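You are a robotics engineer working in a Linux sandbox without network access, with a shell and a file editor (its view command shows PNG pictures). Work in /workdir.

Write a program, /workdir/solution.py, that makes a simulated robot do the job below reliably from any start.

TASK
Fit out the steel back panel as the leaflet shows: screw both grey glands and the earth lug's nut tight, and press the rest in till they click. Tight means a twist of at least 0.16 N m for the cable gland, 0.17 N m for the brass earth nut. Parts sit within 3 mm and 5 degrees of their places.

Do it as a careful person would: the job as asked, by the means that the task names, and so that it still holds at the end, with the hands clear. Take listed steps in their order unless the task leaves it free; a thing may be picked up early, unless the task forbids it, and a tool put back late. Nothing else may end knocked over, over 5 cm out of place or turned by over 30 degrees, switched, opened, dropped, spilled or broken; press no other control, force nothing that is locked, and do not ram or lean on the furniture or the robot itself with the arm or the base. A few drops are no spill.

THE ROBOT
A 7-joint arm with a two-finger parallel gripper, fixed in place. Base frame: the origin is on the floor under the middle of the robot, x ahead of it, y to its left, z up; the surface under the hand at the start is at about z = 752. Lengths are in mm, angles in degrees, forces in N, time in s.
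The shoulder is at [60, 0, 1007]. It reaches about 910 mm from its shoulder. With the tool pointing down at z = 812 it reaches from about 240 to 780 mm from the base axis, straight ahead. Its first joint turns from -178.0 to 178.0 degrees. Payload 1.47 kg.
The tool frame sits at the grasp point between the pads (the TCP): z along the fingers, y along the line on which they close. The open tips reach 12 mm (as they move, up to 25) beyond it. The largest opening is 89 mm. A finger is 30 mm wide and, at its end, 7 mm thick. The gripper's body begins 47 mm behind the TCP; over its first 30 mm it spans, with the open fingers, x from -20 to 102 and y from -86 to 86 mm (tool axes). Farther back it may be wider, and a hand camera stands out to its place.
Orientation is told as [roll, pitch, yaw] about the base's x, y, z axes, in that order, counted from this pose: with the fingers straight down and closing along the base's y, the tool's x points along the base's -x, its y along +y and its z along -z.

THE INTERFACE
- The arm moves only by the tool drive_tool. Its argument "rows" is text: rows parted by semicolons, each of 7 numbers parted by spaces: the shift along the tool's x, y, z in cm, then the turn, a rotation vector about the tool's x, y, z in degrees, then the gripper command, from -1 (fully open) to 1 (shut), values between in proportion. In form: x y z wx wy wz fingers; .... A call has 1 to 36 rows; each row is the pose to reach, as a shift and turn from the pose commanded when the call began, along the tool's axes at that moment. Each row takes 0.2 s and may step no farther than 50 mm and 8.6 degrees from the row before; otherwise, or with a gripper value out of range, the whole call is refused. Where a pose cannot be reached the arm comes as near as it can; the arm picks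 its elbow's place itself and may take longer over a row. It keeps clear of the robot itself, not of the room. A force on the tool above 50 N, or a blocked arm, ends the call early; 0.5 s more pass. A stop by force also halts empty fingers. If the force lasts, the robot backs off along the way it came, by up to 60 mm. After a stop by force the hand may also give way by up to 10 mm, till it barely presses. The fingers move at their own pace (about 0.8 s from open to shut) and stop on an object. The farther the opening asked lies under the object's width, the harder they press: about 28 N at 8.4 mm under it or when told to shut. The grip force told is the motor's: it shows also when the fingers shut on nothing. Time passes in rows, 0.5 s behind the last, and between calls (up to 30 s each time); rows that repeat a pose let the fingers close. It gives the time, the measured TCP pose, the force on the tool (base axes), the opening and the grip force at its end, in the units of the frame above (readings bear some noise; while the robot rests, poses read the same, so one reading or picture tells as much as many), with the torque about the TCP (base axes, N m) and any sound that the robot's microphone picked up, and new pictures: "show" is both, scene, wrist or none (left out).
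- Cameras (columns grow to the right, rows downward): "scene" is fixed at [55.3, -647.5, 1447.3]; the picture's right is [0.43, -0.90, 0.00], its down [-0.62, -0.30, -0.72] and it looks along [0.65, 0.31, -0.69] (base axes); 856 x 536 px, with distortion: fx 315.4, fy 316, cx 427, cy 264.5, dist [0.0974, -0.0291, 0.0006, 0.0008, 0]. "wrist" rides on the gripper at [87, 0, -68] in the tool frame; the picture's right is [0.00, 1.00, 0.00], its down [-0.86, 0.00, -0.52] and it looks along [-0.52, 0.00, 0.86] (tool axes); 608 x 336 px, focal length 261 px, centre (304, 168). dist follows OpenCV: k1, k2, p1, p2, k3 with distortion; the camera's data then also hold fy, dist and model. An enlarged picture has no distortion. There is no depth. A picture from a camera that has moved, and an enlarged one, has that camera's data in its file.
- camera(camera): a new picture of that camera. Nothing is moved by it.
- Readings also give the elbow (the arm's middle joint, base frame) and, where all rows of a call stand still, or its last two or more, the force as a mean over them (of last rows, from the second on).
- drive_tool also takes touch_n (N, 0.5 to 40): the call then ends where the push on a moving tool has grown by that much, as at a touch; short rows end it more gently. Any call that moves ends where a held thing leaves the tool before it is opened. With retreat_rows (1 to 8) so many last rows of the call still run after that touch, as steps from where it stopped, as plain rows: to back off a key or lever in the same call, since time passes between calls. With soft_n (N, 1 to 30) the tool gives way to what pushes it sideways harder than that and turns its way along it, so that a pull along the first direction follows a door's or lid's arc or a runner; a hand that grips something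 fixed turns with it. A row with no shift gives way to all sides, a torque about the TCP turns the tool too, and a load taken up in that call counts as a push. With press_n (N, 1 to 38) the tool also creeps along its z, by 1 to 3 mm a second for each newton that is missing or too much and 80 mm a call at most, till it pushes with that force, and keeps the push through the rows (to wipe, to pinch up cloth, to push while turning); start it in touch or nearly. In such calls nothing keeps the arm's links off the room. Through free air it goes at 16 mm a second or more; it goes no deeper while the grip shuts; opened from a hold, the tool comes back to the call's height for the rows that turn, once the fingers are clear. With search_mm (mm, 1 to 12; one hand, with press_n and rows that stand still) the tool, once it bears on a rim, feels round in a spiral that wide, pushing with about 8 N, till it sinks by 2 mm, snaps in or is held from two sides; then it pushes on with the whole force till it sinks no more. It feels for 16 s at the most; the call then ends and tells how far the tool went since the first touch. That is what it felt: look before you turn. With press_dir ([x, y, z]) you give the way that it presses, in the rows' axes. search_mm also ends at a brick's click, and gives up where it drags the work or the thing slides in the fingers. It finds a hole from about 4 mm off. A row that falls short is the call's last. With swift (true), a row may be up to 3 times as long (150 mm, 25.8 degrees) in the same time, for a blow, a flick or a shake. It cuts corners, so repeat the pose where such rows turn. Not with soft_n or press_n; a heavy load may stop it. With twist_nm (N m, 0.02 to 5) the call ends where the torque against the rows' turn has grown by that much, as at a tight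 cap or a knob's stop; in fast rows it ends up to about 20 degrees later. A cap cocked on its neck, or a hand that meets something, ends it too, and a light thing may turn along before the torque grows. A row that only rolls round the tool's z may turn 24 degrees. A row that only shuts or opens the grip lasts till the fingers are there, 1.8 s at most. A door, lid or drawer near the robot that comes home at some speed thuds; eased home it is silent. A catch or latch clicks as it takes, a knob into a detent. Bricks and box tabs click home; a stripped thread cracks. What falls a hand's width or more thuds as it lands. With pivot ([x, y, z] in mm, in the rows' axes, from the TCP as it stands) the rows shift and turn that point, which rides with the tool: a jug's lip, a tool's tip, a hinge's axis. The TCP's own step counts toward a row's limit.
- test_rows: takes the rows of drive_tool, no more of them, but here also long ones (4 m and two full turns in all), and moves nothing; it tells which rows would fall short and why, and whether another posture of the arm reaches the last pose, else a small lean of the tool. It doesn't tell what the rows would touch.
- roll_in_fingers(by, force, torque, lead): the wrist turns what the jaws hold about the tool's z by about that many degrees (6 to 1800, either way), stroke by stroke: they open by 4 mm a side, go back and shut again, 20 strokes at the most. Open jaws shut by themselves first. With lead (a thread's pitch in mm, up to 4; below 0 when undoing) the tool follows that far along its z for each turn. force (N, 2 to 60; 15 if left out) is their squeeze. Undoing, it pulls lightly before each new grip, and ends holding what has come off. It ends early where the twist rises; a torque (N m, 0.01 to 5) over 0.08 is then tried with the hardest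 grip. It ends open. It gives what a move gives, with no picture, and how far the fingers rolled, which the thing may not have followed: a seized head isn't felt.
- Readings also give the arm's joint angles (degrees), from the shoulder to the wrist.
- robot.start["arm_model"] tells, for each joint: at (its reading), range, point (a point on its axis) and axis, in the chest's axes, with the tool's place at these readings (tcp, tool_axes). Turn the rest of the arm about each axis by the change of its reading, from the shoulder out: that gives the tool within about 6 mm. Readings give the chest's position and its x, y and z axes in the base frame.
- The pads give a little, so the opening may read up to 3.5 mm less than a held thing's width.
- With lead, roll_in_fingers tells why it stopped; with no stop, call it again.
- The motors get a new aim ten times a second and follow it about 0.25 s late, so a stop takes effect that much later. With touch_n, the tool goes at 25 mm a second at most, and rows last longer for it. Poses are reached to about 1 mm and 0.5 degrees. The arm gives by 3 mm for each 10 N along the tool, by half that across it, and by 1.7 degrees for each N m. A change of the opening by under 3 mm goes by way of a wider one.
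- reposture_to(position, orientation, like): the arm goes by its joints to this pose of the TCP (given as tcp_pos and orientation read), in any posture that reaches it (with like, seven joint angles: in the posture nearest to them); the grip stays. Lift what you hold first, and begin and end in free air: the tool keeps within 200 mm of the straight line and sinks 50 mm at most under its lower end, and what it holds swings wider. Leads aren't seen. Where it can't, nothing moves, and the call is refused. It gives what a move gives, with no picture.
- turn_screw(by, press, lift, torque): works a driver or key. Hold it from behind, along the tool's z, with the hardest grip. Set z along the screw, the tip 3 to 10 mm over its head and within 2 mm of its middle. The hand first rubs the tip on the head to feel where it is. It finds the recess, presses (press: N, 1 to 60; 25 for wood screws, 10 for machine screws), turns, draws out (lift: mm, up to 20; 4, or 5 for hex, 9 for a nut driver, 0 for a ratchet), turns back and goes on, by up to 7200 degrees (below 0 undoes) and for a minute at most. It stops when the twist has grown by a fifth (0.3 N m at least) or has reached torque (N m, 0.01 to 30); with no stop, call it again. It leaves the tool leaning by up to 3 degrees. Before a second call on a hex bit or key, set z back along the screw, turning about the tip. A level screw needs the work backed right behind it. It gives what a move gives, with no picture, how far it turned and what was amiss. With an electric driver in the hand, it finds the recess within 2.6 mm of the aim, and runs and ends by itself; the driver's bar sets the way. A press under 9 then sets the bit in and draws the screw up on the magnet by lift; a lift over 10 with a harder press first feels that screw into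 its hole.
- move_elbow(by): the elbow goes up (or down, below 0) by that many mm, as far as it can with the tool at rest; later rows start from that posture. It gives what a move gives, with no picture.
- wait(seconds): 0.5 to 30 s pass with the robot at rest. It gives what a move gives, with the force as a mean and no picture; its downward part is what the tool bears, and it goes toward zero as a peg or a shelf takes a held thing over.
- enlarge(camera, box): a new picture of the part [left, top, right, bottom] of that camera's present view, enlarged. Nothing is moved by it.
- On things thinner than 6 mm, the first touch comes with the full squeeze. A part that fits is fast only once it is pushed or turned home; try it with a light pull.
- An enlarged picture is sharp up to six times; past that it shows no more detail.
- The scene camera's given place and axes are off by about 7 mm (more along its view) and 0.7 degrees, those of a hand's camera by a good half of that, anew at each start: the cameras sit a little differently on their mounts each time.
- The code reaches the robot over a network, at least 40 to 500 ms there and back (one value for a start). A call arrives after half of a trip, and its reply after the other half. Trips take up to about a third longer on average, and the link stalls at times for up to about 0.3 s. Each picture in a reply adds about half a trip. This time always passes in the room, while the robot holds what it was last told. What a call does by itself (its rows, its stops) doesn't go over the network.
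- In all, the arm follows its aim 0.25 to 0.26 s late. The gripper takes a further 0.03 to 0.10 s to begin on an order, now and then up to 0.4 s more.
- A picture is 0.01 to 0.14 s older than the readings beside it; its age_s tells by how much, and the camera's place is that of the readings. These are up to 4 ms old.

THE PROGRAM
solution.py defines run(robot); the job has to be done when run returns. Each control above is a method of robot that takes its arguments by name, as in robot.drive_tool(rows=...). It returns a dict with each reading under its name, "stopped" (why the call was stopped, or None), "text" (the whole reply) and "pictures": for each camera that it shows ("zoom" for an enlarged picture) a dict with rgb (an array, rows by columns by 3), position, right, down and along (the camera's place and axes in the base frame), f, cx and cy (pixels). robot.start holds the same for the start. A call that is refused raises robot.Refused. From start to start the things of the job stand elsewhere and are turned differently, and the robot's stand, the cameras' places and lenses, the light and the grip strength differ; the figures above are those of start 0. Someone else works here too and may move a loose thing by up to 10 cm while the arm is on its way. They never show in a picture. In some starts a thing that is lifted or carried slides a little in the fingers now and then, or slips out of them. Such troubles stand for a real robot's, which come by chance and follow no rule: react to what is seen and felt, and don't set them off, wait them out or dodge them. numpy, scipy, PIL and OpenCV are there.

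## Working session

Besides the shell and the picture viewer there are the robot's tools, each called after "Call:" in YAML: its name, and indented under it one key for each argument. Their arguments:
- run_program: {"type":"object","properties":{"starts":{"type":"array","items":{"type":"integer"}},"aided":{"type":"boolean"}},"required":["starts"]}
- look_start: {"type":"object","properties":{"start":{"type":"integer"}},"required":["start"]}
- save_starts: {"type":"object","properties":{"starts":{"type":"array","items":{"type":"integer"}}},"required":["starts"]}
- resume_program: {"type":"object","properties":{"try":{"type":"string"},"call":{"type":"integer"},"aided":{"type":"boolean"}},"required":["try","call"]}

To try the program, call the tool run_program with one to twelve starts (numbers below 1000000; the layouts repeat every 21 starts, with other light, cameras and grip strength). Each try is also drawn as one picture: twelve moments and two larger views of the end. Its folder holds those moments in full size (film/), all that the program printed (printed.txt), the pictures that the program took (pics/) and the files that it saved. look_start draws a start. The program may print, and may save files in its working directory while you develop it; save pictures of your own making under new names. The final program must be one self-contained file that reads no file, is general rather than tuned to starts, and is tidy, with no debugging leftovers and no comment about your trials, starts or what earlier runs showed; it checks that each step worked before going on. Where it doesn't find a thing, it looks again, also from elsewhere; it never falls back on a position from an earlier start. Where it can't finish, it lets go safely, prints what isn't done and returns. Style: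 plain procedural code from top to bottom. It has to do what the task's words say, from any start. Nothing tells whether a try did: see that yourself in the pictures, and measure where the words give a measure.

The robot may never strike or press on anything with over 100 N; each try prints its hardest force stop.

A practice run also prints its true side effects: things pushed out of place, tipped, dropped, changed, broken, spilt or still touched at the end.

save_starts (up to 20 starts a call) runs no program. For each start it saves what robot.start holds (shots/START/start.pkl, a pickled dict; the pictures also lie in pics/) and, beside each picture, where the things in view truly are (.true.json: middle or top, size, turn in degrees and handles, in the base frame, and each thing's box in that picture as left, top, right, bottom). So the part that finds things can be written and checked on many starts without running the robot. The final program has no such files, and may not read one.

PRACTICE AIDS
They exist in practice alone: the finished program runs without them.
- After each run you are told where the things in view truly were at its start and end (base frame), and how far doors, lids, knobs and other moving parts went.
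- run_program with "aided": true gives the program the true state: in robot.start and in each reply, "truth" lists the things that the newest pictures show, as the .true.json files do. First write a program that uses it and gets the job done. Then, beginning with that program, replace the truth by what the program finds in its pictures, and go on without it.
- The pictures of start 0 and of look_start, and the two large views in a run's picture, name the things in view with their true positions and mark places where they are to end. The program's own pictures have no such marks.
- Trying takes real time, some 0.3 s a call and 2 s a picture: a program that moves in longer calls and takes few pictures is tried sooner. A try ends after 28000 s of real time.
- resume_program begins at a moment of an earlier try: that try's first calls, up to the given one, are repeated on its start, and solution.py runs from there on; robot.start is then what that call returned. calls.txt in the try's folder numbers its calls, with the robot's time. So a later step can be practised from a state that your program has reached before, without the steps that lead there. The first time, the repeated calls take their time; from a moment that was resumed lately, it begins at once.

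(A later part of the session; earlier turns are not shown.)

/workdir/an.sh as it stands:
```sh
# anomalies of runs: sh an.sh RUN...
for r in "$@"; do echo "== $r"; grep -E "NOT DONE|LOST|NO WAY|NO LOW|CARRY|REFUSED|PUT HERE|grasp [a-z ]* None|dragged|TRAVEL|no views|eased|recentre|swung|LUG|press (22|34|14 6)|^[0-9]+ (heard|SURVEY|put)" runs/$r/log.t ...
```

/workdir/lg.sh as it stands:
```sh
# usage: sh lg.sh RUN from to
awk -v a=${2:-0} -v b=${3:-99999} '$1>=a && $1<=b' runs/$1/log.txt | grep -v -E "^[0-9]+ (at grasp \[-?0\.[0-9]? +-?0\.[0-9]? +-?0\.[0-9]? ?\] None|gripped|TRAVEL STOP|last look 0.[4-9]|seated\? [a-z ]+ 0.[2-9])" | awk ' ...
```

Call:
run_program:
  starts: [43,44,47,48,49,50,51,53]

```text
start 43: the program ran to its end; ended at 1674 s after 751 calls; force stops 0; side effects: none; picture: runs/031_start43/film.png
truly, at the start (base frame, mm): earth lug middle [709.0, 168.0, 767.0], turned -45.0 degrees; rubber buffer middle [157.0, 329.0, 750.0], turned 75.0 degrees; rubber buffer middle [136.0, 594.0, 750.0], turned 133.0 degrees; rubber buffer middle [377.0, 686.0, 750.0], turned -172.0 degrees; rubber buffer middle [190.0, 425.0, 758.0], turned 16.0 degrees; stepped grommet middle [494.0, 479.0, 752.0], turned 108.0 degrees; stepped grommet middle [431.0, 528.0, 752.0], turned 25.0 degrees; stepped grommet middle [225.0, 322.0, 752.0], turned 71.0 degrees; cable clip middle [818.0, 35.0, 751.0], turned 169.0 degrees; cable clip middle [782.0, 229.0, 751.0], turned 120.0 degrees; cable clip middle [605.0, -84.0, 751.0], turned 173.0 degrees; vent grille middle [265.0, 598.0, 757.0], turned -45.0 degrees; green signal lamp middle [545.0, -42.0, 754.0], turned -144.0 degrees; red signal lamp middle [677.0, -120.0, 754.0], turned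 -177.0 degrees; cable gland middle [481.0, 23.0, 758.0], turned 21.0 degrees; cable gland middle [354.0, 141.0, 758.0], turned -135.0 degrees
truly, at the end (base frame, mm): earth lug middle [342.0, 400.0, 774.0], turned -45.0 degrees; rubber buffer middle [382.0, 478.0, 773.0], turned 45.0 degrees; rubber buffer middle [619.0, 241.0, 773.0], turned 34.0 degrees; rubber buffer middle [502.0, 123.0, 773.0], turned 126.0 degrees; rubber buffer middle [264.0, 361.0, 773.0], turned 5.0 degrees; stepped grommet middle [387.0, 267.0, 776.0], turned 38.0 degrees; stepped grommet middle [352.0, 303.0, 776.0], turned 47.0 degrees; stepped grommet middle [317.0, 338.0, 776.0], turned 115.0 degrees; cable clip middle [534.0, 209.0, 774.0], turned 135.0 degrees; cable clip middle [495.0, 248.0, 774.0], turned -45.0 degrees; cable clip middle [456.0, 287.0, 774.0], turned 135.0 degrees; vent grille middle [429.0, 387.0, 772.0], turned -45.0 degrees; green signal lamp middle [514.0, 316.0, 775.0], turned -93.0 degrees; red signal lamp middle [553.0, 277.0, 775.0], turned -137.0 degrees; cable gland middle [432.0, 223.0, 780.0], turned 46.0 degrees; cable gland middle [477.0, 178.0, 780.0], turned -134.0 degrees
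The panel is fitted out.

start 44: the program ran to its end; ended at 1484 s after 719 calls; force stops 0; side effects: none; picture: runs/031_start44/film.png
truly, at the start (base frame, mm): earth lug middle [620.0, -283.0, 767.0], turned -90.0 degrees; rubber buffer middle [334.0, 244.0, 750.0], turned 73.0 degrees; rubber buffer middle [413.0, 223.0, 757.0], turned 124.0 degrees; rubber buffer middle [704.0, 245.0, 750.0], turned 80.0 degrees; rubber buffer middle [600.0, 458.0, 750.0], turned 37.0 degrees; stepped grommet middle [352.0, 172.0, 752.0], turned 97.0 degrees; stepped grommet middle [696.0, 16.0, 752.0], turned -110.0 degrees; stepped grommet middle [370.0, 305.0, 752.0], turned 141.0 degrees; cable clip middle [379.0, -451.0, 751.0], turned 96.0 degrees; cable clip middle [359.0, -356.0, 751.0], turned 127.0 degrees; cable clip middle [367.0, -66.0, 751.0], turned 157.0 degrees; vent grille middle [610.0, 335.0, 757.0], turned -90.0 degrees; green signal lamp middle [656.0, -170.0, 754.0], turned -42.0 degrees; red signal lamp middle [703.0, -408.0, 754.0], turned -126.0 degrees; cable gland middle [717.0, -345.0, 758.0], turned 119.0 degrees; cable gland middle [347.0, -193.0, 758.0], turned 65.0 degrees
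truly, at the end (base frame, mm): earth lug middle [525.0, 140.0, 774.0], turned -90.0 degrees; rubber buffer middle [442.0, 168.0, 773.0], turned 63.0 degrees; rubber buffer middle [608.0, 168.0, 773.0], turned 42.0 degrees; rubber buffer middle [442.0, -168.0, 773.0], turned 25.0 degrees; stepped grommet middle [463.0, 65.0, 776.0], turned 133.0 degrees; stepped grommet middle [463.0, 115.0, 776.0], turned 70.0 degrees; stepped grommet middle [463.0, 15.0, 776.0], turned 139.0 degrees; cable clip middle [525.0, -130.0, 774.0], turned 90.0 degrees; cable clip middle [525.0, -75.0, 774.0], turned 90.0 degrees; cable clip middle [525.0, -20.0, 774.0], turned 90.0 degrees; vent grille middle [577.0, 70.0, 772.0], turned -90.0 degrees; green signal lamp middle [587.0, -40.0, 775.0], turned -41.0 degrees; cable gland middle [463.0, -112.0, 780.0], turned 180.0 degrees; cable gland middle [463.0, -48.0, 780.0], turned 120.0 degrees; brass earth nut middle [525.0, 155.0, 781.0], turned -14.0 degrees
The panel is fitted out.

start 47: the program ran to its end; ended at 1722 s after 773 calls; force stops 0; side effects: none; picture: runs/031_start47/film.png
truly, at the start (base frame, mm): earth lug middle [344.0, -462.0, 767.0], turned -135.0 degrees; rubber buffer middle [518.0, 27.0, 750.0], turned 136.0 degrees; rubber buffer middle [748.0, 218.0, 750.0], turned -63.0 degrees; rubber buffer middle [388.0, -59.0, 750.0], turned 26.0 degrees; rubber buffer middle [804.0, 63.0, 750.0], turned 58.0 degrees; stepped grommet middle [543.0, 129.0, 752.0], turned 52.0 degrees; stepped grommet middle [597.0, 172.0, 752.0], turned -112.0 degrees; stepped grommet middle [697.0, 196.0, 752.0], turned 158.0 degrees; cable clip middle [205.0, -231.0, 751.0], turned -3.0 degrees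; cable clip middle [187.0, -522.0, 751.0], turned -98.0 degrees; cable clip middle [391.0, -522.0, 751.0], turned -124.0 degrees; vent grille middle [774.0, -18.0, 757.0], turned -135.0 degrees; green signal lamp middle [209.0, -600.0, 754.0], turned 35.0 degrees; red signal lamp middle [359.0, -566.0, 754.0], turned -54.0 degrees; cable gland middle [576.0, -316.0, 758.0], turned -134.0 degrees; cable gland middle [33.0, -389.0, 758.0], turned 26.0 degrees
truly, at the end (base frame, mm): earth lug middle [577.0, -95.0, 774.0], turned -135.0 degrees; rubber buffer middle [300.0, -255.0, 773.0], turned 128.0 degrees; rubber buffer middle [655.0, -134.0, 773.0], turned -141.0 degrees; rubber buffer middle [537.0, -17.0, 773.0], turned 37.0 degrees; rubber buffer middle [417.0, -372.0, 773.0], turned 81.0 degrees; stepped grommet middle [479.0, -105.0, 776.0], turned 48.0 degrees; stepped grommet middle [444.0, -140.0, 776.0], turned -144.0 degrees; stepped grommet middle [515.0, -69.0, 776.0], turned 111.0 degrees; cable clip middle [385.0, -286.0, 774.0], turned 45.0 degrees; cable clip middle [463.0, -209.0, 774.0], turned 45.0 degrees; cable clip middle [424.0, -247.0, 774.0], turned -135.0 degrees; vent grille middle [564.0, -182.0, 772.0], turned -135.0 degrees; green signal lamp middle [493.0, -266.0, 775.0], turned 97.0 degrees; red signal lamp middle [454.0, -305.0, 775.0], turned -141.0 degrees; cable gland middle [400.0, -184.0, 780.0], turned 135.0 degrees; cable gland middle [354.0, -230.0, 780.0], turned 75.0 degrees
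The panel is fitted out.

start 48: the program ran to its end; ended at 821 s after 434 calls; force stops 0; side effects: none; picture: runs/031_start48/film.png
truly, at the start (base frame, mm): earth lug middle [570.0, -133.0, 767.0], turned -90.0 degrees; rubber buffer middle [503.0, 560.0, 751.0], turned 166.0 degrees; rubber buffer middle [385.0, 567.0, 750.0], turned 70.0 degrees; rubber buffer middle [297.0, 377.0, 750.0], turned 63.0 degrees; rubber buffer middle [610.0, 404.0, 751.0], turned 98.0 degrees; stepped grommet middle [287.0, 172.0, 752.0], turned -157.0 degrees; stepped grommet middle [329.0, 102.0, 752.0], turned 29.0 degrees; stepped grommet middle [617.0, 250.0, 752.0], turned -93.0 degrees; cable clip middle [297.0, -249.0, 751.0], turned 157.0 degrees; cable clip middle [639.0, -90.0, 751.0], turned -37.0 degrees; cable clip middle [680.0, -199.0, 751.0], turned -14.0 degrees; vent grille middle [738.0, 523.0, 748.0], turned 173.0 degrees; green signal lamp middle [554.0, -264.0, 754.0], turned 52.0 degrees; red signal lamp middle [629.0, 107.0, 754.0], turned 160.0 degrees; cable gland middle [733.0, -133.0, 758.0], turned 0.0 degrees; cable gland middle [330.0, -18.0, 758.0], turned -73.0 degrees
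truly, at the end (base frame, mm): earth lug middle [570.0, -133.0, 767.0], turned -90.0 degrees; rubber buffer middle [385.0, 567.0, 750.0], turned 70.0 degrees; rubber buffer middle [297.0, 377.0, 750.0], turned 63.0 degrees; rubber buffer middle [610.0, 404.0, 751.0], turned 98.0 degrees; stepped grommet middle [287.0, 172.0, 752.0], turned -157.0 degrees; stepped grommet middle [329.0, 102.0, 752.0], turned 29.0 degrees; stepped grommet middle [533.0, 238.0, 764.0], turned -106.0 degrees; cable clip middle [297.0, -249.0, 751.0], turned 157.0 degrees; cable clip middle [639.0, -90.0, 751.0], turned -37.0 degrees; cable clip middle [680.0, -199.0, 751.0], turned -14.0 degrees; vent grille middle [738.0, 523.0, 748.0], turned 173.0 degrees; green signal lamp middle [554.0, -264.0, 754.0], turned 52.0 degrees; red signal lamp middle [629.0, 107.0, 754.0], turned 160.0 degrees; cable gland middle [413.0, 38.0, 780.0], turned 60.0 degrees; cable gland middle [413.0, 102.0, 780.0], turned -60.0 degrees; brass earth nut middle [463.0, -143.0, 765.0], turned 105.0 degrees
Not done: grommet, grommet, grommet, clip, clip, clip, grille, green lamp, red lamp, lug, nut, buffer, buffer, buffer, buffer

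start 49: the program ran to its end; ended at 1723 s after 791 calls; force stops 0; side effects: none; picture: runs/031_start49/film.png
truly, at the start (base frame, mm): earth lug middle [571.0, -136.0, 767.0], turned -98.0 degrees; rubber buffer middle [296.0, 562.0, 750.0], turned -169.0 degrees; rubber buffer middle [661.0, 416.0, 750.0], turned 94.0 degrees; rubber buffer middle [383.0, 407.0, 758.0], turned 52.0 degrees; rubber buffer middle [379.0, 599.0, 750.0], turned -49.0 degrees; stepped grommet middle [298.0, 199.0, 752.0], turned -72.0 degrees; stepped grommet middle [309.0, 261.0, 752.0], turned 70.0 degrees; stepped grommet middle [574.0, 615.0, 752.0], turned -29.0 degrees; cable clip middle [626.0, 131.0, 751.0], turned 76.0 degrees; cable clip middle [444.0, -164.0, 760.0], turned 1.0 degrees; cable clip middle [297.0, -44.0, 751.0], turned 15.0 degrees; vent grille middle [301.0, 481.0, 748.0], turned -3.0 degrees; green signal lamp middle [521.0, -335.0, 754.0], turned 134.0 degrees; red signal lamp middle [332.0, 151.0, 754.0], turned 91.0 degrees; cable gland middle [310.0, -92.0, 758.0], turned 20.0 degrees; cable gland middle [327.0, 40.0, 758.0], turned -123.0 degrees
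truly, at the end (base frame, mm): earth lug middle [475.0, 291.0, 774.0], turned -90.0 degrees; rubber buffer middle [558.0, -18.0, 773.0], turned 130.0 degrees; rubber buffer middle [558.0, 318.0, 773.0], turned 146.0 degrees; rubber buffer middle [392.0, 318.0, 773.0], turned 51.0 degrees; rubber buffer middle [392.0, -18.0, 773.0], turned -109.0 degrees; stepped grommet middle [413.0, 215.0, 776.0], turned -107.0 degrees; stepped grommet middle [413.0, 265.0, 776.0], turned 92.0 degrees; stepped grommet middle [413.0, 165.0, 776.0], turned 59.0 degrees; cable clip middle [475.0, 20.0, 774.0], turned 90.0 degrees; cable clip middle [475.0, 130.0, 774.0], turned 90.0 degrees; cable clip middle [475.0, 75.0, 774.0], turned 90.0 degrees; vent grille middle [527.0, 220.0, 772.0], turned 90.0 degrees; green signal lamp middle [537.0, 110.0, 775.0], turned -177.0 degrees; red signal lamp middle [537.0, 55.0, 775.0], turned 56.0 degrees; cable gland middle [413.0, 38.0, 780.0], turned 60.0 degrees; cable gland middle [413.0, 102.0, 780.0], turned -60.0 degrees
The panel is fitted out.

start 50: the program ran to its end; ended at 1799 s after 911 calls; force stops 0; side effects: none; picture: runs/031_start50/film.png
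truly, at the start (base frame, mm): earth lug middle [344.0, -533.0, 767.0], turned -135.0 degrees; rubber buffer middle [465.0, -39.0, 750.0], turned 23.0 degrees; rubber buffer middle [626.0, 74.0, 751.0], turned -111.0 degrees; rubber buffer middle [517.0, 36.0, 750.0], turned 176.0 degrees; rubber buffer middle [725.0, 75.0, 750.0], turned -58.0 degrees; stepped grommet middle [552.0, 78.0, 752.0], turned 124.0 degrees; stepped grommet middle [875.0, 20.0, 752.0], turned -96.0 degrees; stepped grommet middle [786.0, -62.0, 757.0], turned -171.0 degrees; cable clip middle [274.0, -245.0, 751.0], turned -11.0 degrees; cable clip middle [57.0, -506.0, 751.0], turned 43.0 degrees; cable clip middle [139.0, -358.0, 751.0], turned 130.0 degrees; vent grille middle [723.0, -230.0, 751.0], turned -147.0 degrees; green signal lamp middle [294.0, -392.0, 759.0], turned -59.0 degrees; red signal lamp middle [327.0, -181.0, 754.0], turned -180.0 degrees; cable gland middle [275.0, -517.0, 766.0], turned 143.0 degrees; cable gland middle [437.0, -648.0, 758.0], turned -73.0 degrees
truly, at the end (base frame, mm): earth lug middle [577.0, -166.0, 774.0], turned -135.0 degrees; rubber buffer middle [655.0, -205.0, 773.0], turned -12.0 degrees; rubber buffer middle [300.0, -325.0, 773.0], turned -117.0 degrees; rubber buffer middle [537.0, -88.0, 773.0], turned 159.0 degrees; rubber buffer middle [417.0, -443.0, 773.0], turned -146.0 degrees; stepped grommet middle [515.0, -140.0, 776.0], turned 114.0 degrees; stepped grommet middle [444.0, -211.0, 776.0], turned -40.0 degrees; stepped grommet middle [479.0, -175.0, 776.0], turned -64.0 degrees; cable clip middle [463.0, -279.0, 774.0], turned 45.0 degrees; cable clip middle [385.0, -357.0, 774.0], turned 45.0 degrees; cable clip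 middle [424.0, -318.0, 774.0], turned -135.0 degrees; vent grille middle [564.0, -252.0, 772.0], turned 45.0 degrees; green signal lamp middle [493.0, -337.0, 775.0], turned -151.0 degrees; red signal lamp middle [454.0, -376.0, 775.0], turned 164.0 degrees; cable gland middle [400.0, -255.0, 780.0], turned -165.0 degrees; cable gland middle [354.0, -301.0, 780.0], turned -45.0 degrees
The panel is fitted out.

start 51: the program ran to its end; ended at 2061 s after 994 calls; force stops 0; side effects: none; picture: runs/031_start51/film.png
truly, at the start (base frame, mm): earth lug middle [670.0, -83.0, 767.0], turned -90.0 degrees; rubber buffer middle [709.0, 428.0, 751.0], turned 17.0 degrees; rubber buffer middle [659.0, 526.0, 753.0], turned 139.0 degrees; rubber buffer middle [735.0, 264.0, 751.0], turned -59.0 degrees; rubber buffer middle [435.0, 350.0, 750.0], turned -74.0 degrees; stepped grommet middle [424.0, 570.0, 752.0], turned 9.0 degrees; stepped grommet middle [449.0, 642.0, 752.0], turned -171.0 degrees; stepped grommet middle [436.0, 248.0, 752.0], turned -94.0 degrees; cable clip middle [720.0, -32.0, 751.0], turned -175.0 degrees; cable clip middle [484.0, -21.0, 751.0], turned 0.0 degrees; cable clip middle [439.0, -53.0, 752.0], turned 130.0 degrees; vent grille middle [798.0, 445.0, 748.0], turned -133.0 degrees; green signal lamp middle [382.0, -124.0, 754.0], turned -72.0 degrees; red signal lamp middle [396.0, -189.0, 754.0], turned 26.0 degrees; cable gland middle [407.0, 142.0, 758.0], turned 23.0 degrees; cable gland middle [401.0, 75.0, 758.0], turned 142.0 degrees
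truly, at the end (base frame, mm): earth lug middle [575.0, 341.0, 774.0], turned -90.0 degrees; rubber buffer middle [492.0, 32.0, 773.0], turned 61.0 degrees; rubber buffer middle [658.0, 32.0, 773.0], turned 125.0 degrees; rubber buffer middle [492.0, 368.0, 773.0], turned -31.0 degrees; rubber buffer middle [658.0, 368.0, 773.0], turned -92.0 degrees; stepped grommet middle [513.0, 215.0, 776.0], turned 44.0 degrees; stepped grommet middle [513.0, 265.0, 776.0], turned -84.0 degrees; stepped grommet middle [513.0, 315.0, 776.0], turned -42.0 degrees; cable clip middle [575.0, 70.0, 774.0], turned -90.0 degrees; cable clip middle [575.0, 180.0, 774.0], turned 90.0 degrees; cable clip middle [575.0, 125.0, 774.0], turned 90.0 degrees; vent grille middle [627.0, 270.0, 772.0], turned -90.0 degrees; green signal lamp middle [637.0, 160.0, 775.0], turned -33.0 degrees; red signal lamp middle [637.0, 105.0, 775.0], turned 71.0 degrees; cable gland middle [513.0, 88.0, 780.0], turned -1.0 degrees; cable gland middle [513.0, 152.0, 780.0], turned 120.0 degrees
The panel is fitted out.

start 53: the program ran to its end; ended at 1715 s after 762 calls; force stops 0; side effects: none; picture: runs/031_start53/film.png
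truly, at the start (base frame, mm): earth lug middle [312.0, -572.0, 767.0], turned -135.0 degrees; rubber buffer middle [815.0, 24.0, 750.0], turned -9.0 degrees; rubber buffer middle [513.0, 39.0, 750.0], turned -136.0 degrees; rubber buffer middle [309.0, -199.0, 750.0], turned 75.0 degrees; rubber buffer middle [539.0, -13.0, 751.0], turned 99.0 degrees; stepped grommet middle [720.0, 47.0, 752.0], turned -64.0 degrees; stepped grommet middle [607.0, 103.0, 752.0], turned 98.0 degrees; stepped grommet middle [810.0, -223.0, 752.0], turned 16.0 degrees; cable clip middle [93.0, -407.0, 751.0], turned 33.0 degrees; cable clip middle [349.0, -673.0, 751.0], turned 26.0 degrees; cable clip middle [278.0, -238.0, 751.0], turned 142.0 degrees; vent grille middle [882.0, -106.0, 748.0], turned 40.0 degrees; green signal lamp middle [199.0, -348.0, 754.0], turned 94.0 degrees; red signal lamp middle [69.0, -553.0, 754.0], turned -51.0 degrees; cable gland middle [217.0, -268.0, 758.0], turned -93.0 degrees; cable gland middle [52.0, -612.0, 758.0], turned 123.0 degrees
truly, at the end (base frame, mm): earth lug middle [541.0, -201.0, 774.0], turned -135.0 degrees; rubber buffer middle [382.0, -478.0, 773.0], turned -62.0 degrees; rubber buffer middle [265.0, -361.0, 773.0], turned -149.0 degrees; rubber buffer middle [619.0, -240.0, 773.0], turned 73.0 degrees; rubber buffer middle [502.0, -123.0, 773.0], turned 132.0 degrees; stepped grommet middle [479.0, -175.0, 776.0], turned -60.0 degrees; stepped grommet middle [409.0, -246.0, 776.0], turned 60.0 degrees; stepped grommet middle [444.0, -211.0, 776.0], turned 124.0 degrees; cable clip middle [428.0, -315.0, 774.0], turned -135.0 degrees; cable clip middle [389.0, -353.0, 774.0], turned 46.0 degrees; cable clip middle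 [350.0, -392.0, 774.0], turned 45.0 degrees; vent grille middle [528.0, -288.0, 772.0], turned 45.0 degrees; green signal lamp middle [458.0, -373.0, 775.0], turned 121.0 degrees; red signal lamp middle [419.0, -411.0, 775.0], turned -7.0 degrees; cable gland middle [364.0, -291.0, 780.0], turned -105.0 degrees; cable gland middle [319.0, -336.0, 780.0], turned -165.0 degrees
The panel is fitted out.
```

```bash
cd /workdir; sh lg.sh 031_start48 150 9999 210 | head -120
```

```text
162 low [[467, 4, 68], [409, 0, 71], [352, 0, 98], [295, 0, 100], [238, 0, 98], [181, 0, 94], [123, -48, 88]]
167 carried [-17. -0. 18. -0. 4. -0. -2.] [ 0. 0.9 -1. ]
167 hold 0.58 [-0.2 -0.1 0.1] 0.4 no truth
174 lowered [-0.1 -0.2 4.6] 7.8 [1.0, 2.1, -1.5]
236 roll [111.6 -60.4 66.3] ['fingers rolled: 1050.0', 'strokes: 7']
257 roll [112. -59.9 66.4] ['fingers rolled: 11.0', 'strokes: 2', 'TORQUE']
268 roll [112.1 -59.7 66.4] ['fingers rolled: 1.0', 'strokes: 2', 'TORQUE']
272 DONE gland []
284 inspect white 0.87 -> clip 0.85 [239.6 163.9 11.1] t1 3 no truth
305 inspect white 0.86 -> clip 0.82 [349.1 204.5 11.1] t0 3 no truth
319 inspect white 0.84 -> gland 0.68 [ 168. -144.6 18.6] t0 3 no truth
319 --- grasp gland direct False lean 15 tool 15 x 1 open 42 rest 0
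328 last look -0.14 [-0.3 -0.1 0. ]
350 inspect white 0.68 -> gland -0.07 [ 157.6 -130.7 18.3] t3 5 no truth
397 SURVEY black:1.48/57@-374,256 black:1.36/44@-334,86 blue:1.11/31@-100,142 blue:1.10/30@-22,-188 blue:1.08/30@48,-146 black:0.96/24@-410,28 black:0.94/25@-416,-90 red:0.91/23@42,154 black:0.91/24@-228,-178 b
413 inspect white 0.90 -> gland 0.71 [ 203.8 -191. 18.5] t0 3 no truth
413 --- grasp gland direct False lean 15 tool 15 x 1 open 42 rest 0
433 low [[205, -187, 61], [245, -117, 65], [285, -46, 94], [324, 0, 94], [364, 0, 87], [404, 0, 67], [444, -13, 60]]
439 carried [ 10. 0. -11. 1. 6. -1. -4.] [-0.4 0.6 -0.2]
439 hold 0.56 [-0.3 0.3 -0.2] 0.4 no truth
445 put [470. -32. 0.] [-0.7 -0. -0.2] [-0.7, 0.3, 0.7] True
457 inspect white 0.71 -> gland 0.71 [470.3 -32.4 18.5] t0 3 no truth
457 --- grasp gland direct True lean 0 tool 0 x -0 open 42 rest 0
477 low [[470, -33, 68], [400, 0, 75], [329, 0, 100], [259, 0, 100], [189, 0, 94], [118, 0, 86], [48, -62, 88]]
483 carried [-23. -0. 23. -0. 4. 0. -3.] [-0.3 -1.1 -0.5]
483 hold 0.59 [ 0. -0.1 -0.5] 0.4 no truth
490 lowered [-0.2 -0.2 4.2] 7.8 [-2.1, -0.2, 1.4]
553 roll [ 48.2 -60.8 66.9] ['fingers rolled: 1040.0', 'strokes: 7']
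574 roll [ 48.3 -60.3 66.6] ['fingers rolled: 21.0', 'strokes: 2', 'TORQUE']
585 roll [ 48.3 -60. 66.6] ['fingers rolled: 1.0', 'strokes: 2', 'TORQUE']
589 DONE gland []
601 inspect blue 1.11 -> grommet 0.75 [-100.5 142.1 13.4] t0 3 no truth
601 --- grasp grommet direct True lean 0 tool 0 x 0 open 41 rest 0
614 at grasp [-0.5 -0.3 -2.1] stopped in row 5: the force on the tool changed by as much as was asked; the commanded pose now lies on the row's line, as far along as the tool got
617 low [[-101, 142, 76], [-86, 108, 78], [-72, 74, 78], [-58, 40, 78], [-43, 6, 78], [-29, 0, 78], [-15, -62, 80]]
620 CARRY STOP [-65. 59. 79.] stopped in row 11: the held thing left the tool; the commanded pose is now the measured one
621 LOST 0.2 [-65. 60. 129.] None
662 SURVEY black:1.47/56@-372,268 black:1.36/44@-332,84 blue:1.11/30@-22,-188 blue:1.08/30@48,-146 black:0.96/24@-410,28 black:0.94/25@-416,-90 red:0.91/23@42,154 black:0.91/24@-228,-178 black:0.91/23@-254,136 
676 inspect blue 1.99 -> grommet 0.57 [-100. 56.7 26.9] t48 3 no truth
676 --- grasp grommet None
696 dragged 25 -40 [14. -6. 0.] [ 0.2 0.1 -2.8] [0.0, 0.1, 2.5] []
710 inspect blue 0.57 -> grommet 0.70 [-87.5 59.1 25.4] t0 3 no truth
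710 --- grasp grommet None
728 dragged 25 20 [ 11. -11. 0.] [-0.4 1.1 -0.3] [-0.4, 0.1, 5.1] []
741 inspect blue 0.70 -> grommet 0.71 [-87.8 59.1 25.3] t0 3 no truth
741 --- grasp grommet None
758 dragged 25 20 [ 11. -11. 0.] [ 0.7 0. -0. ] [-1.2, -0.2, 4.9] []
771 inspect blue 0.71 -> grommet 0.71 [-88.1 58.7 25.3] t0 3 no truth
771 --- grasp grommet None
788 dragged 25 20 [ 11. -11. 0.] [ 0.9 -0.5 0.4] [-0.7, -0.2, 4.1] []
801 inspect blue 0.71 -> grommet 0.59 [-88.1 58.2 22.3] t180 3 no truth
801 --- grasp grommet None
819 dragged 25 20 [ 11. -11. 0.] [-0.5 1.4 2.9] [-0.7, -1.0, 4.0] []
821 heard [] cpu 96
```

```bash
cd /workdir && sh an.sh 031_start43 031_start44 031_start47 031_start49 031_start50 031_start51 031_start53
```

```text
== 031_start43
95 SURVEY|617 put|661 put|962 eased [1.0, 5.2, 3.5] []|976 press 22 0 [-7.3, -5.9, 20.6] ['heard: snap']|1108 LUG -0.2 [0.6 0.69] []|1161 put|1387 LUG -0.0 [0.4 0.28] []|1454 press 22 0 [-10.1, -3.7, 23.1] ['heard: snap']|1565 put|1674 heard ['snap'] cpu 87|
== 031_start44
85 SURVEY|174 put|414 eased [-0.7, -0.4, 4.5] []|931 put|1048 LUG 0.1 [0.51 0.58] []|1104 recentre [-0.6 -1.4 -2.1]|1283 LUG 0.7 [0.47 0.25] []|1484 heard ['snap'] cpu 86|
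== 031_start47
100 SURVEY|627 SURVEY|741 put|1052 press 22 0 [-8.8, 3.8, 22.4] ['heard: snap']|1194 LUG 0.4 [0.6 0.63] []|1264 recentre [ 1.3 0.3 -4.1]|1440 LUG 0.9 [0.44 0.3 ] []|1494 put|1722 heard ['snap'] cpu 94|
== 031_start49
99 SURVEY|167 put|381 put|589 put|654 press 22 0 [-8.0, -1.5, 21.3] ['heard: snap']|781 put|1176 LUG 0.1 [0.61 0.63] []|1246 recentre [ 1.6 -0. -5.3]|1460 LUG -0.6 [0.36 0.27] []|1723 heard ['snap'] cpu 104|
== 031_start50
52 REFUSED|86 SURVEY|136 put|245 recentre [-0.8 -1.6 1.5]|388 eased [1.0, -2.1, 1.1] []|388 recentre [-1.3 0.1 -1.3]|548 put|613 press 22 0 [-7.9, 4.7, 23.3] ['heard: snap']|665 put|916 put|958 CARRY STOP [103. 22. 88.] stopped in row 23: the held thing left the tool; the commanded pose is now the m|959 LOST 0.0 [106. 22. 138.] None|970 REFUSED|1002 SURVEY|1084 eased [0.8, -0.8, 6.5] []|1096 press 22 0 [-7.2, 4.1, 22.2] []|1098 press 34 0 [-13.0, 6.8, 34.8] []|1100 NOT DONE grille []|1321 LUG 0.2 [0.54 0.57] []|1497 recentre [-0.6 -0.4 2. ]|1542 LUG 0.1 [0.28 0.5 ] []|1799 heard ['snap'] cpu 141|
== 031_start51
90 SURVEY|192 eased [-1.4, 0.9, 7.0] []|510 put|645 put|690 eased [0.2, 0.6, 4.4] []|707 press 14 6 [4.2, -0.4, 7.6] ['went[-0.5, -7.4, -0.1]']|708 eased [1.2, -1.1, 6.8] []|720 put|819 put|916 put|1034 put|1284 LUG -0.5 [0.64 0.65] []|1335 put|1562 LUG 0.1 [0.41 0.42] []|1633 put|1790 put|1899 put|1951 put|2006 put|2061 heard ['snap'] cpu 139|
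== 031_start53
63 REFUSED|106 SURVEY|400 recentre [ 0.2 -0.2 1.9]|502 press 22 0 [-7.1, 4.3, 21.0] ['heard: snap']|564 put|626 press 22 0 [-8.5, 3.5, 22.1] ['heard: snap']|693 press 22 0 [-8.2, 3.5, 21.3] ['heard: snap']|731 put|945 put|1181 LUG 0.6 [0.66 0.61] []|1409 LUG 0.7 [0.4 0.47] []|1496 put|1714 heard ['snap'] cpu 103|
```

View /workdir/runs/031_start48/film.png

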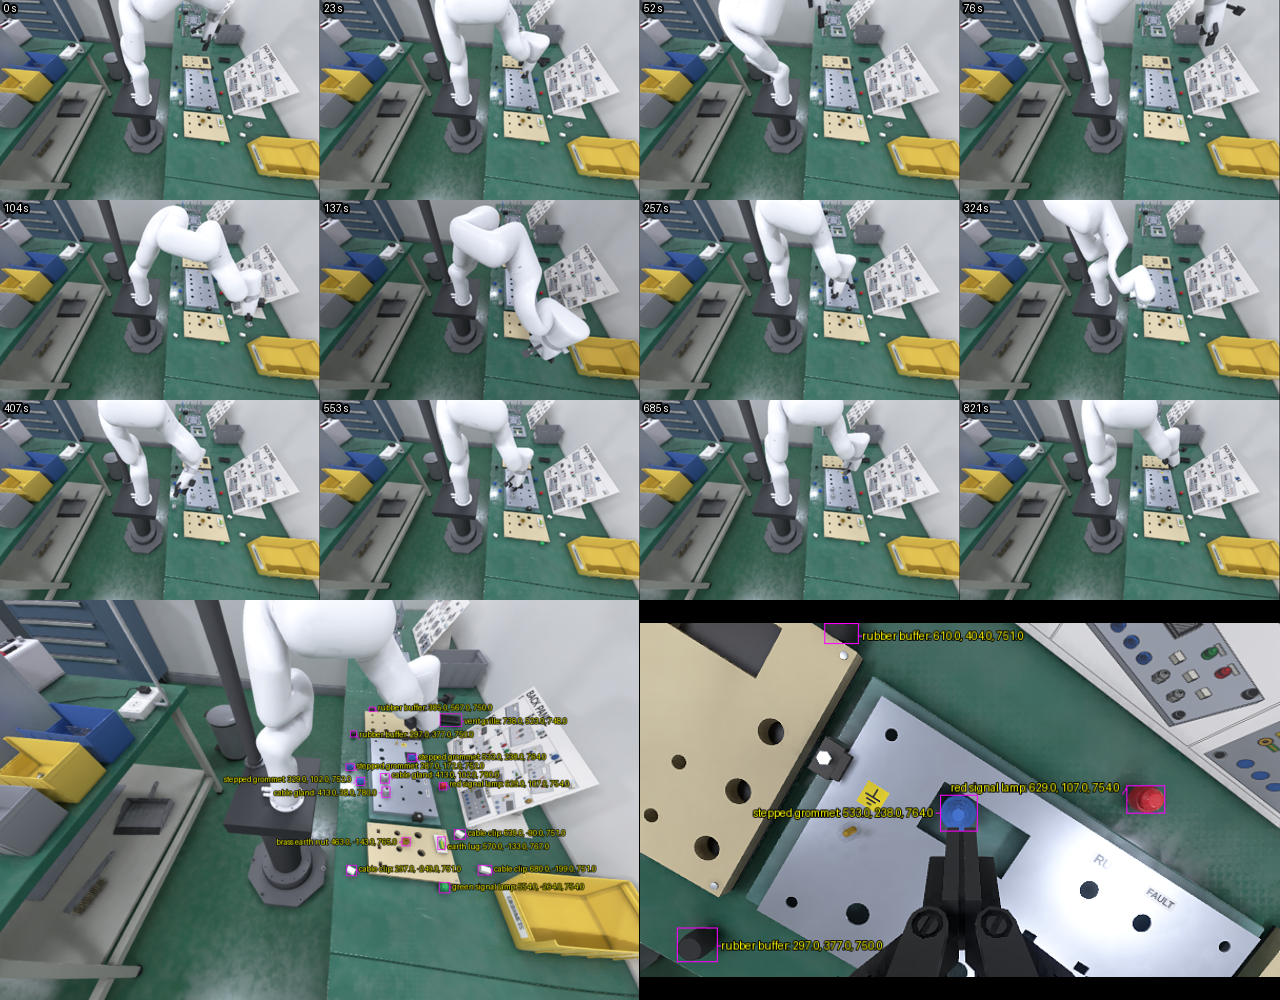

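```bash
cd /workdir && cat src/e_parts.py src/f_survey.py
```

```text
# ---------------------------------------------------------------- the parts' shapes
# A part's frame has its origin at the tip of the stem and z up along it.

def ring(radius, z, sides=32):
    turns = np.arange(sides) * 2 * np.pi / sides
    return np.c_[radius * np.cos(turns), radius * np.sin(turns), np.full(sides, float(z))]


def oblong(length, width, z):
    return np.array([[x * length / 2, y * width / 2, z] for x, y in ((1, 1), (-1, 1), (-1, -1), (1, -1))])


def lathe(*profile, sides=32):
    """The corners of a round or six-sided piece, from (radius, z) pairs."""
    return np.vstack([ring(radius, z, sides) for radius, z in profile])


def slab(*profile):
    """The corners of a four-sided piece, from (length, width, z) triples."""
    return np.vstack([oblong(*level) for level in profile])


def shape(colour, pieces, bare=(), marks=(), **facts):
    """A kind of part from convex pieces. Bare pieces lack its colour; marks are loops on its faces."""
    lines, planes = [], []
    for k, corners in enumerate([*pieces, *bare]):
        hull = ConvexHull(corners)
        planes.append(np.unique(hull.equations.round(6), axis=0))
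        for face, (triangle, others) in enumerate(zip(hull.simplices, hull.neighbors)):
            for corner, other in enumerate(others):
                normals = hull.equations[[face, other], :3]
                if face < other and angle(*normals) > 1:
                    lines.append((*corners[np.delete(triangle, corner)], *normals,
                                  angle(*normals) > 22, k < len(pieces)))
    for loop, normal in marks:
        lines += [(a, b, normal, normal, True, False) for a, b in zip(loop, np.roll(loop, 1, 0))]
    samples = []
    for a, b, *rest in lines:
        length = np.linalg.norm(b - a)
        count = int(np.ceil(length / 3))
        samples += [(a + (b - a) * (k + 0.5) / count, unit(b - a), length / count, *rest) for k in range(count)]
    names = ("at", "along", "length", "one", "other", "crease", "coloured")
    edges = SimpleNamespace(**{name: np.array(values) for name, values in zip(names, zip(*samples))})
    points = np.vstack([*pieces, *bare])
    return SimpleNamespace(colour=colour, pieces=[*pieces, *bare], edges=edges, planes=planes,
                           points=np.vstack([points, edges.at[::4]]), middle=(points.min(0) + points.max(0)) / 2,
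                           girth=0.7 * np.ptp(points, axis=0).sum(), **facts)


def band(low, high, width, breadth=0, spin=0, tip=0):
    """A band that the pads can hold: where it begins and ends along z, its width, and the breadth of its flats.

    Its axes, with the closing line along y, are the part's turned by spin about z and then by tip about y.
    """
    return SimpleNamespace(low=low, high=high, width=width, breadth=breadth, tip=abs(tip),
                           axes=turn(Y, tip) @ turn(Z, spin))


def lamp(colour):
    return shape(colour, [lathe((11.4, 9.2), (11.4, 19.4)), lathe((9.3, 19.4), (9.3, 24.6), (5.8, 28.7))],
                 bare=[lathe((6, 0), (7.8, 2), (7.8, 9.2))],
                 period=0, seat=9.2, rests=(0, 90, 180), holds=[band(9.2, 19.4, 22.8)])


TUNNEL = np.array([[11.9, 5, 10.3], [11.9, -5, 10.3], [11.9, -5, 19.3], [11.9, 5, 19.3]])  # a clip's opening
LUG_EYE = -24.0 * X  # the middle of the lug's ring, from its sleeve
# period: the turn after which a part looks the same (0 if it is round).
# seat: z of the shoulder that comes to rest on the panel.
# rests: the tilts at which it stays where it is put down.
# holds: bands for the pads. A part is seated by the first.
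KINDS = {
    "gland": shape("white", [lathe((8.8, 0), (9.8, 1.2), (9.8, 7.8)), lathe((15.6, 7.8), (15.6, 13.8), sides=6),
                             lathe((10.5, 13.8), (10.5, 16.6)), lathe((14.5, 16.6), (14.5, 28.7), sides=6),
                             lathe((12.4, 28.7), (11.5, 32.6), (8.2, 35.7))],
                   marks=[(ring(5, 35.7, 16), Z)],
                   period=60, seat=7.8, rests=(0, 92, 180),
                   holds=[band(16.6, 28.7, 25.2, 14, 30), band(16.6, 28.7, 29)]),
    "grommet": shape("blue", [lathe((8, 0), (9.9, 2.3), (9.9, 6.4)), lathe((15, 6.4), (15, 15.4)),
                              lathe((10.8, 15.4), (10.8, 18.3)), lathe((8.2, 18.3), (8.2, 22)),
                              lathe((5.3, 22), (5.3, 25))],
                     period=0, seat=6.4, rests=(0, 48, 90, 180), holds=[band(6.4, 15.4, 30)]),
    "clip": shape("white", [slab((9.4, 5.4, 0), (12, 8, 1.3), (12, 8, 7.2)),
                            slab((23.8, 15.8, 7.2), (23.8, 15.8, 21.5))],
                  marks=[(TUNNEL, X), (TUNNEL * [-1, 1, 1], -X)],
                  period=180, seat=7.2, rests=(0, 90, 180),
                  holds=[band(7.2, 21.5, 16, 24), band(7.2, 21.5, 24, 16, 90)]),
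    "grille": shape("black", [slab((80, 40, 0), (83, 43, 2), (83, 43, 7)), slab((94, 54, 7), (94, 54, 17))],
                    period=180, seat=7, rests=(0, 90, 180), holds=[band(7, 17, 54, 94)]),
    "green lamp": lamp("green"),
    "red lamp": lamp("red"),
    "lug": shape("sleeve", [slab((21.6, 9, 0), (24, 11.4, 1.2), (24, 11.4, 7.6), (21.6, 9, 8.8))],
                 bare=[lathe((7.3, 0), (7.3, 1.2)) + LUG_EYE],
                 marks=[(ring(3.7, 1.2, 16) + LUG_EYE, Z), (oblong(25, 4, 8.8), Z)],
                 period=360, seat=0, rests=(0, 90, 180),
                 holds=[band(0, 8.8, 12, 20), band(0, 8.8, 12, 20, 180),
                        band(-11, 11, 9, 9, 90, -90), band(-11, 11, 9, 9, -90, -90)]),
    "nut": shape("brass", [lathe((6.6, 0), (6.6, 9.8)), lathe((11.6, 9.8), (11.6, 19))],
                 marks=[(ring(3.6, 19, 16), Z), (ring(3.6, 0, 16), -Z)],
                 period=0, seat=9.8, rests=(0, 90, 180), holds=[band(9.8, 19, 23.8)]),
    "buffer": shape("black", [lathe((3, 0), (4.7, 2.5), (4.7, 7.5)), lathe((13, 7.5), (13, 16.3), (11.4, 20.2))],
                    period=0, seat=7.5, rests=(0, 42, 90, 180), holds=[band(7.5, 16.3, 26)]),
}


# ---------------------------------------------------------------- colours

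def ramp(value, zero, one):
    return np.clip((value - zero) / (one - zero), 0, 1)


def on_level(views, images, points):
    """What each view's image shows at an array of points; NaN outside its picture."""
    return np.array([sample(np.float32(image), project(view, points), np.nan)
                     for view, image in zip(views, images)])


def white_balance(views):
    """Gains for red, green and blue that take the cast out, judged by the plywood boards."""
    u, v = np.meshgrid(np.r_[-390:-290:10, 340:390:10], np.r_[-10:50:10])
    wood = on_level(views, [view.rgb for view in views], on_bench(u, v, BOARD_TOP))
    return np.float32([1.09, 1, 0.79] / np.nanmedian(wood / (wood[..., 1:2] + 1), (0, 1, 2)))


def colours(view, blur=0.8):
    """How much each pixel looks like each material, from 0 to 1."""
    r, g, b = np.moveaxis(cv2.GaussianBlur(view.rgb * S.balance, None, blur) + 2, 2, 0)
    red, blue = r / g, b / g
    mat = ramp(red, 0.85, 0.75) * ramp(blue, 0.66, 0.72) * ramp(blue, 1.05, 0.95)
    wood = ramp(red, 0.95, 1.02) * ramp(blue, 0.62, 0.7) * ramp(blue, 0.9, 0.84)
    known = np.r_[g[mat > 0.5], g[wood > 0.5] / 1.75]
    light = g / (np.median(known) if len(known) > 3000 else 100)
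    plain = ramp(red, 0.74, 0.9) * ramp(red, 1.35, 1.15) * ramp(blue, 0.82, 0.92) * ramp(blue, 1.4, 1.2)
    maps = dict(black=plain * ramp(light, 1.0, 0.75), white=plain * ramp(light, 0.6, 0.9),
                blue=ramp(blue, 1.15, 1.5), red=ramp(red, 1.35, 1.8),
                green=ramp(blue, 0.74, 0.62) * ramp(red, 0.8, 0.65),
                brass=ramp(blue, 0.66, 0.52) * ramp(red, 0.6, 0.78) * ramp(red, 1.8, 1.5),
                sleeve=ramp(blue, 0.68, 0.55) * ramp(red, 1.25, 1.1))
    return {colour: likeness.astype(np.float16) for colour, likeness in maps.items()}


# ---------------------------------------------------------------- the survey

def find_front_edge(seen, places, width, ends, u_range):
    """Middle, turn and clearness of a box's front edge, from its colour on the mat's level."""
    along, side = np.linspace(6 - width / 2, width / 2 - 6, 24), np.linspace(6, 60, 10)
    inner, outer = (np.concatenate([along + 1j * inset] + [end * (width / 2 - inset) + 1j * side for end in ends])
                    for inset in (4, -4))
    u, v = (a.ravel() for a in np.meshgrid(np.arange(*u_range, 4), np.arange(150, 330, 3)))
    found = []
    for yaw in range(-20, 21):
        scores = 0
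        for spots, sign in ((inner, 1), (outer, -1)):
            at = (u + 1j * v - complex(*places[0, 0]))[:, None] + np.exp(1j * np.radians(yaw)) * spots
            index = np.array([at.imag, at.real]) / (places[0, 1, 0] - places[0, 0, 0])
            scores = scores + sign * ndimage.map_coordinates(seen, index, order=1).mean(1)
        best = scores.argmax()
        found.append((np.array([u[best], v[best]]), yaw, scores[best]))
    return max(found, key=lambda edge: edge[2])


def place_furniture(views, maps):
    """Puts the leaflet and the bin into the height map; False, with the map unchanged, where one isn't made out."""
    places = np.stack(np.meshgrid(np.arange(-600.0, 600, 3), np.arange(100.0, 440, 3)), -1)
    points = on_bench(places[..., 0], places[..., 1], 1)
    white, yellow = (np.nan_to_num(np.fmin.reduce(on_level(views, images, points)))
                     for images in ([m["white"] for m in maps], [m["brass"] + m["white"] for m in maps]))
    leaflet = find_front_edge(white, places, LEAFLET_SIZE[0], (-1, 1), (-140, 140))
    box = find_front_edge(yellow, places, BIN_SIZE[0], (-1,), (380, 540))
    dev_log("furniture", np.round(leaflet[0]), leaflet[1], round(leaflet[2], 2), box[0], box[1], round(box[2], 2))  # DEV
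    if min(leaflet[2], box[2]) < 0.3:
        return False
    along, behind = map_places(*leaflet[:2])
    slope = np.minimum((behind + 5) / np.tan(np.radians(LEAFLET_LEAN)), LEAFLET_SIZE[2])
    S.furniture = np.float32(np.where((np.abs(along) < LEAFLET_SIZE[0] / 2 + 4) & (behind > -5), slope, 0))
    along, behind = map_places(*box[:2])
    S.furniture[(along > -BIN_SIZE[0] / 2 - 10) & (behind > -20)] = BIN_SIZE[2]
    return True


def loose_part(colour, p, score, width, sure):
    """A place that may hold a part. Its kind and pose come with a close look, which makes it fresh.

    The hand keeps off a solid one. Where a sure one proves empty, something has been moved.
    """
    return SimpleNamespace(colour=colour, kind=None, p=p, R=None, score=score, width=width, solid=score > 0.45,
                           sure=sure, fresh=False, steady=False, seated=False)


def spot_parts(views, maps):
    """Places on the bench that show a part's colour, the clearest first."""
    step = 2.0
    places = np.stack(np.meshgrid(np.arange(MAT[0] + 10, MAT[1] - 10, step), np.arange(MAT[2], MAT[3], step)), -1)
    ground = height_at(S.ground, places)
    points = on_bench(places[..., 0], places[..., 1], np.where(ndimage.maximum_filter(ground, 5) > 7, 22.0, 15.0))
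    free = ndimage.maximum_filter(np.maximum(99 * height_at(S.furniture, places), ground), 3) < 20
    free &= ~over_panel(places)
    hollow = ndimage.maximum_filter(ground == NEST_FLOOR, 3)
    spots = []
    for colour in ("black", "white", "blue", "red", "green", "brass"):
        seen = np.sort(on_level(views, [m[colour] for m in maps], points), 0)
        rank = np.isfinite(seen).sum(0) // (5 if colour == "white" else 2)  # glare shows in some views only
        shown = np.nan_to_num(np.take_along_axis(seen, rank[None], 0)[0]) * free
        weight = 1 - 0.9 * (hollow & (colour == "black"))
        score = ndimage.gaussian_filter(shown * weight, 7 / step) / ndimage.gaussian_filter(weight, 7 / step)
        inside = ndimage.distance_transform_edt(ndimage.binary_closing(shown > 0.4, iterations=2)) * step
        score += 0.02 * ndimage.gaussian_filter(inside, 3)
        peaks = np.argwhere((score == ndimage.maximum_filter(score, 11)) & (score > 0.08) & free)
        if colour == "white":
            score -= 3 * np.maximum(ndimage.gaussian_filter(shown, 30 / step) - 0.14, 0)
        for peak in sorted(map(tuple, peaks), key=lambda peak: -inside[peak]):
            if all(spot.colour != colour or np.linalg.norm(spot.p - points[peak]) > 0.8 * spot.width for spot in spots):
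                width = max(2 * inside[peak], 20)
                spots.append(loose_part(colour, points[peak], score[peak], width, score[peak] > 0.8))
    return sorted(spots, key=lambda spot: -spot.score)


def spot_changes(before, views, known, colour):
    """Places away from the known ones where something has come to lie, taken for parts of a colour."""
    step = 2.0
    places = np.stack(np.meshgrid(np.arange(MAT[0] + 10, MAT[1] - 10, step), np.arange(MAT[2], MAT[3], step)), -1)
    points = on_bench(places[..., 0], places[..., 1], ndimage.grey_closing(height_at(S.ground, places), 12) + 10)
    total, count = np.zeros((2, *places.shape[:2]))
    for old in before:
        new = min(views, key=lambda view: np.linalg.norm(view.at - old.at) + np.linalg.norm(view.centre - old.centre))
        a, b = on_level([old, new], [old.rgb, new.rgb], points) + 20
        seen = np.isfinite(a + b).all(2) & (np.linalg.norm(new.at - old.at) < 8)
        if seen.any():
            b *= np.median(a[seen] / b[seen], 0)
            total[seen] += ramp(np.abs(a - b)[seen].max(1) / (a + b)[seen].max(1), 0.025, 0.11)
            count += seen
    taken = S.furniture.copy()
    for part in known:
        draw_part(taken, part)
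    change = total / np.maximum(count, 1) * (height_at(grow(taken, 4), places) == 0)
    score = ndimage.gaussian_filter(change, 6 / step)
    peaks = np.argwhere((score == ndimage.maximum_filter(score, 21)) & (score > 0.35))
    score = np.where(score > 0.6, 1 + score, 0.6 * score)  # faint changes are mostly shadows
    return [loose_part(colour, points[peak], score[peak], 40, False) for peak in map(tuple, peaks)]
```

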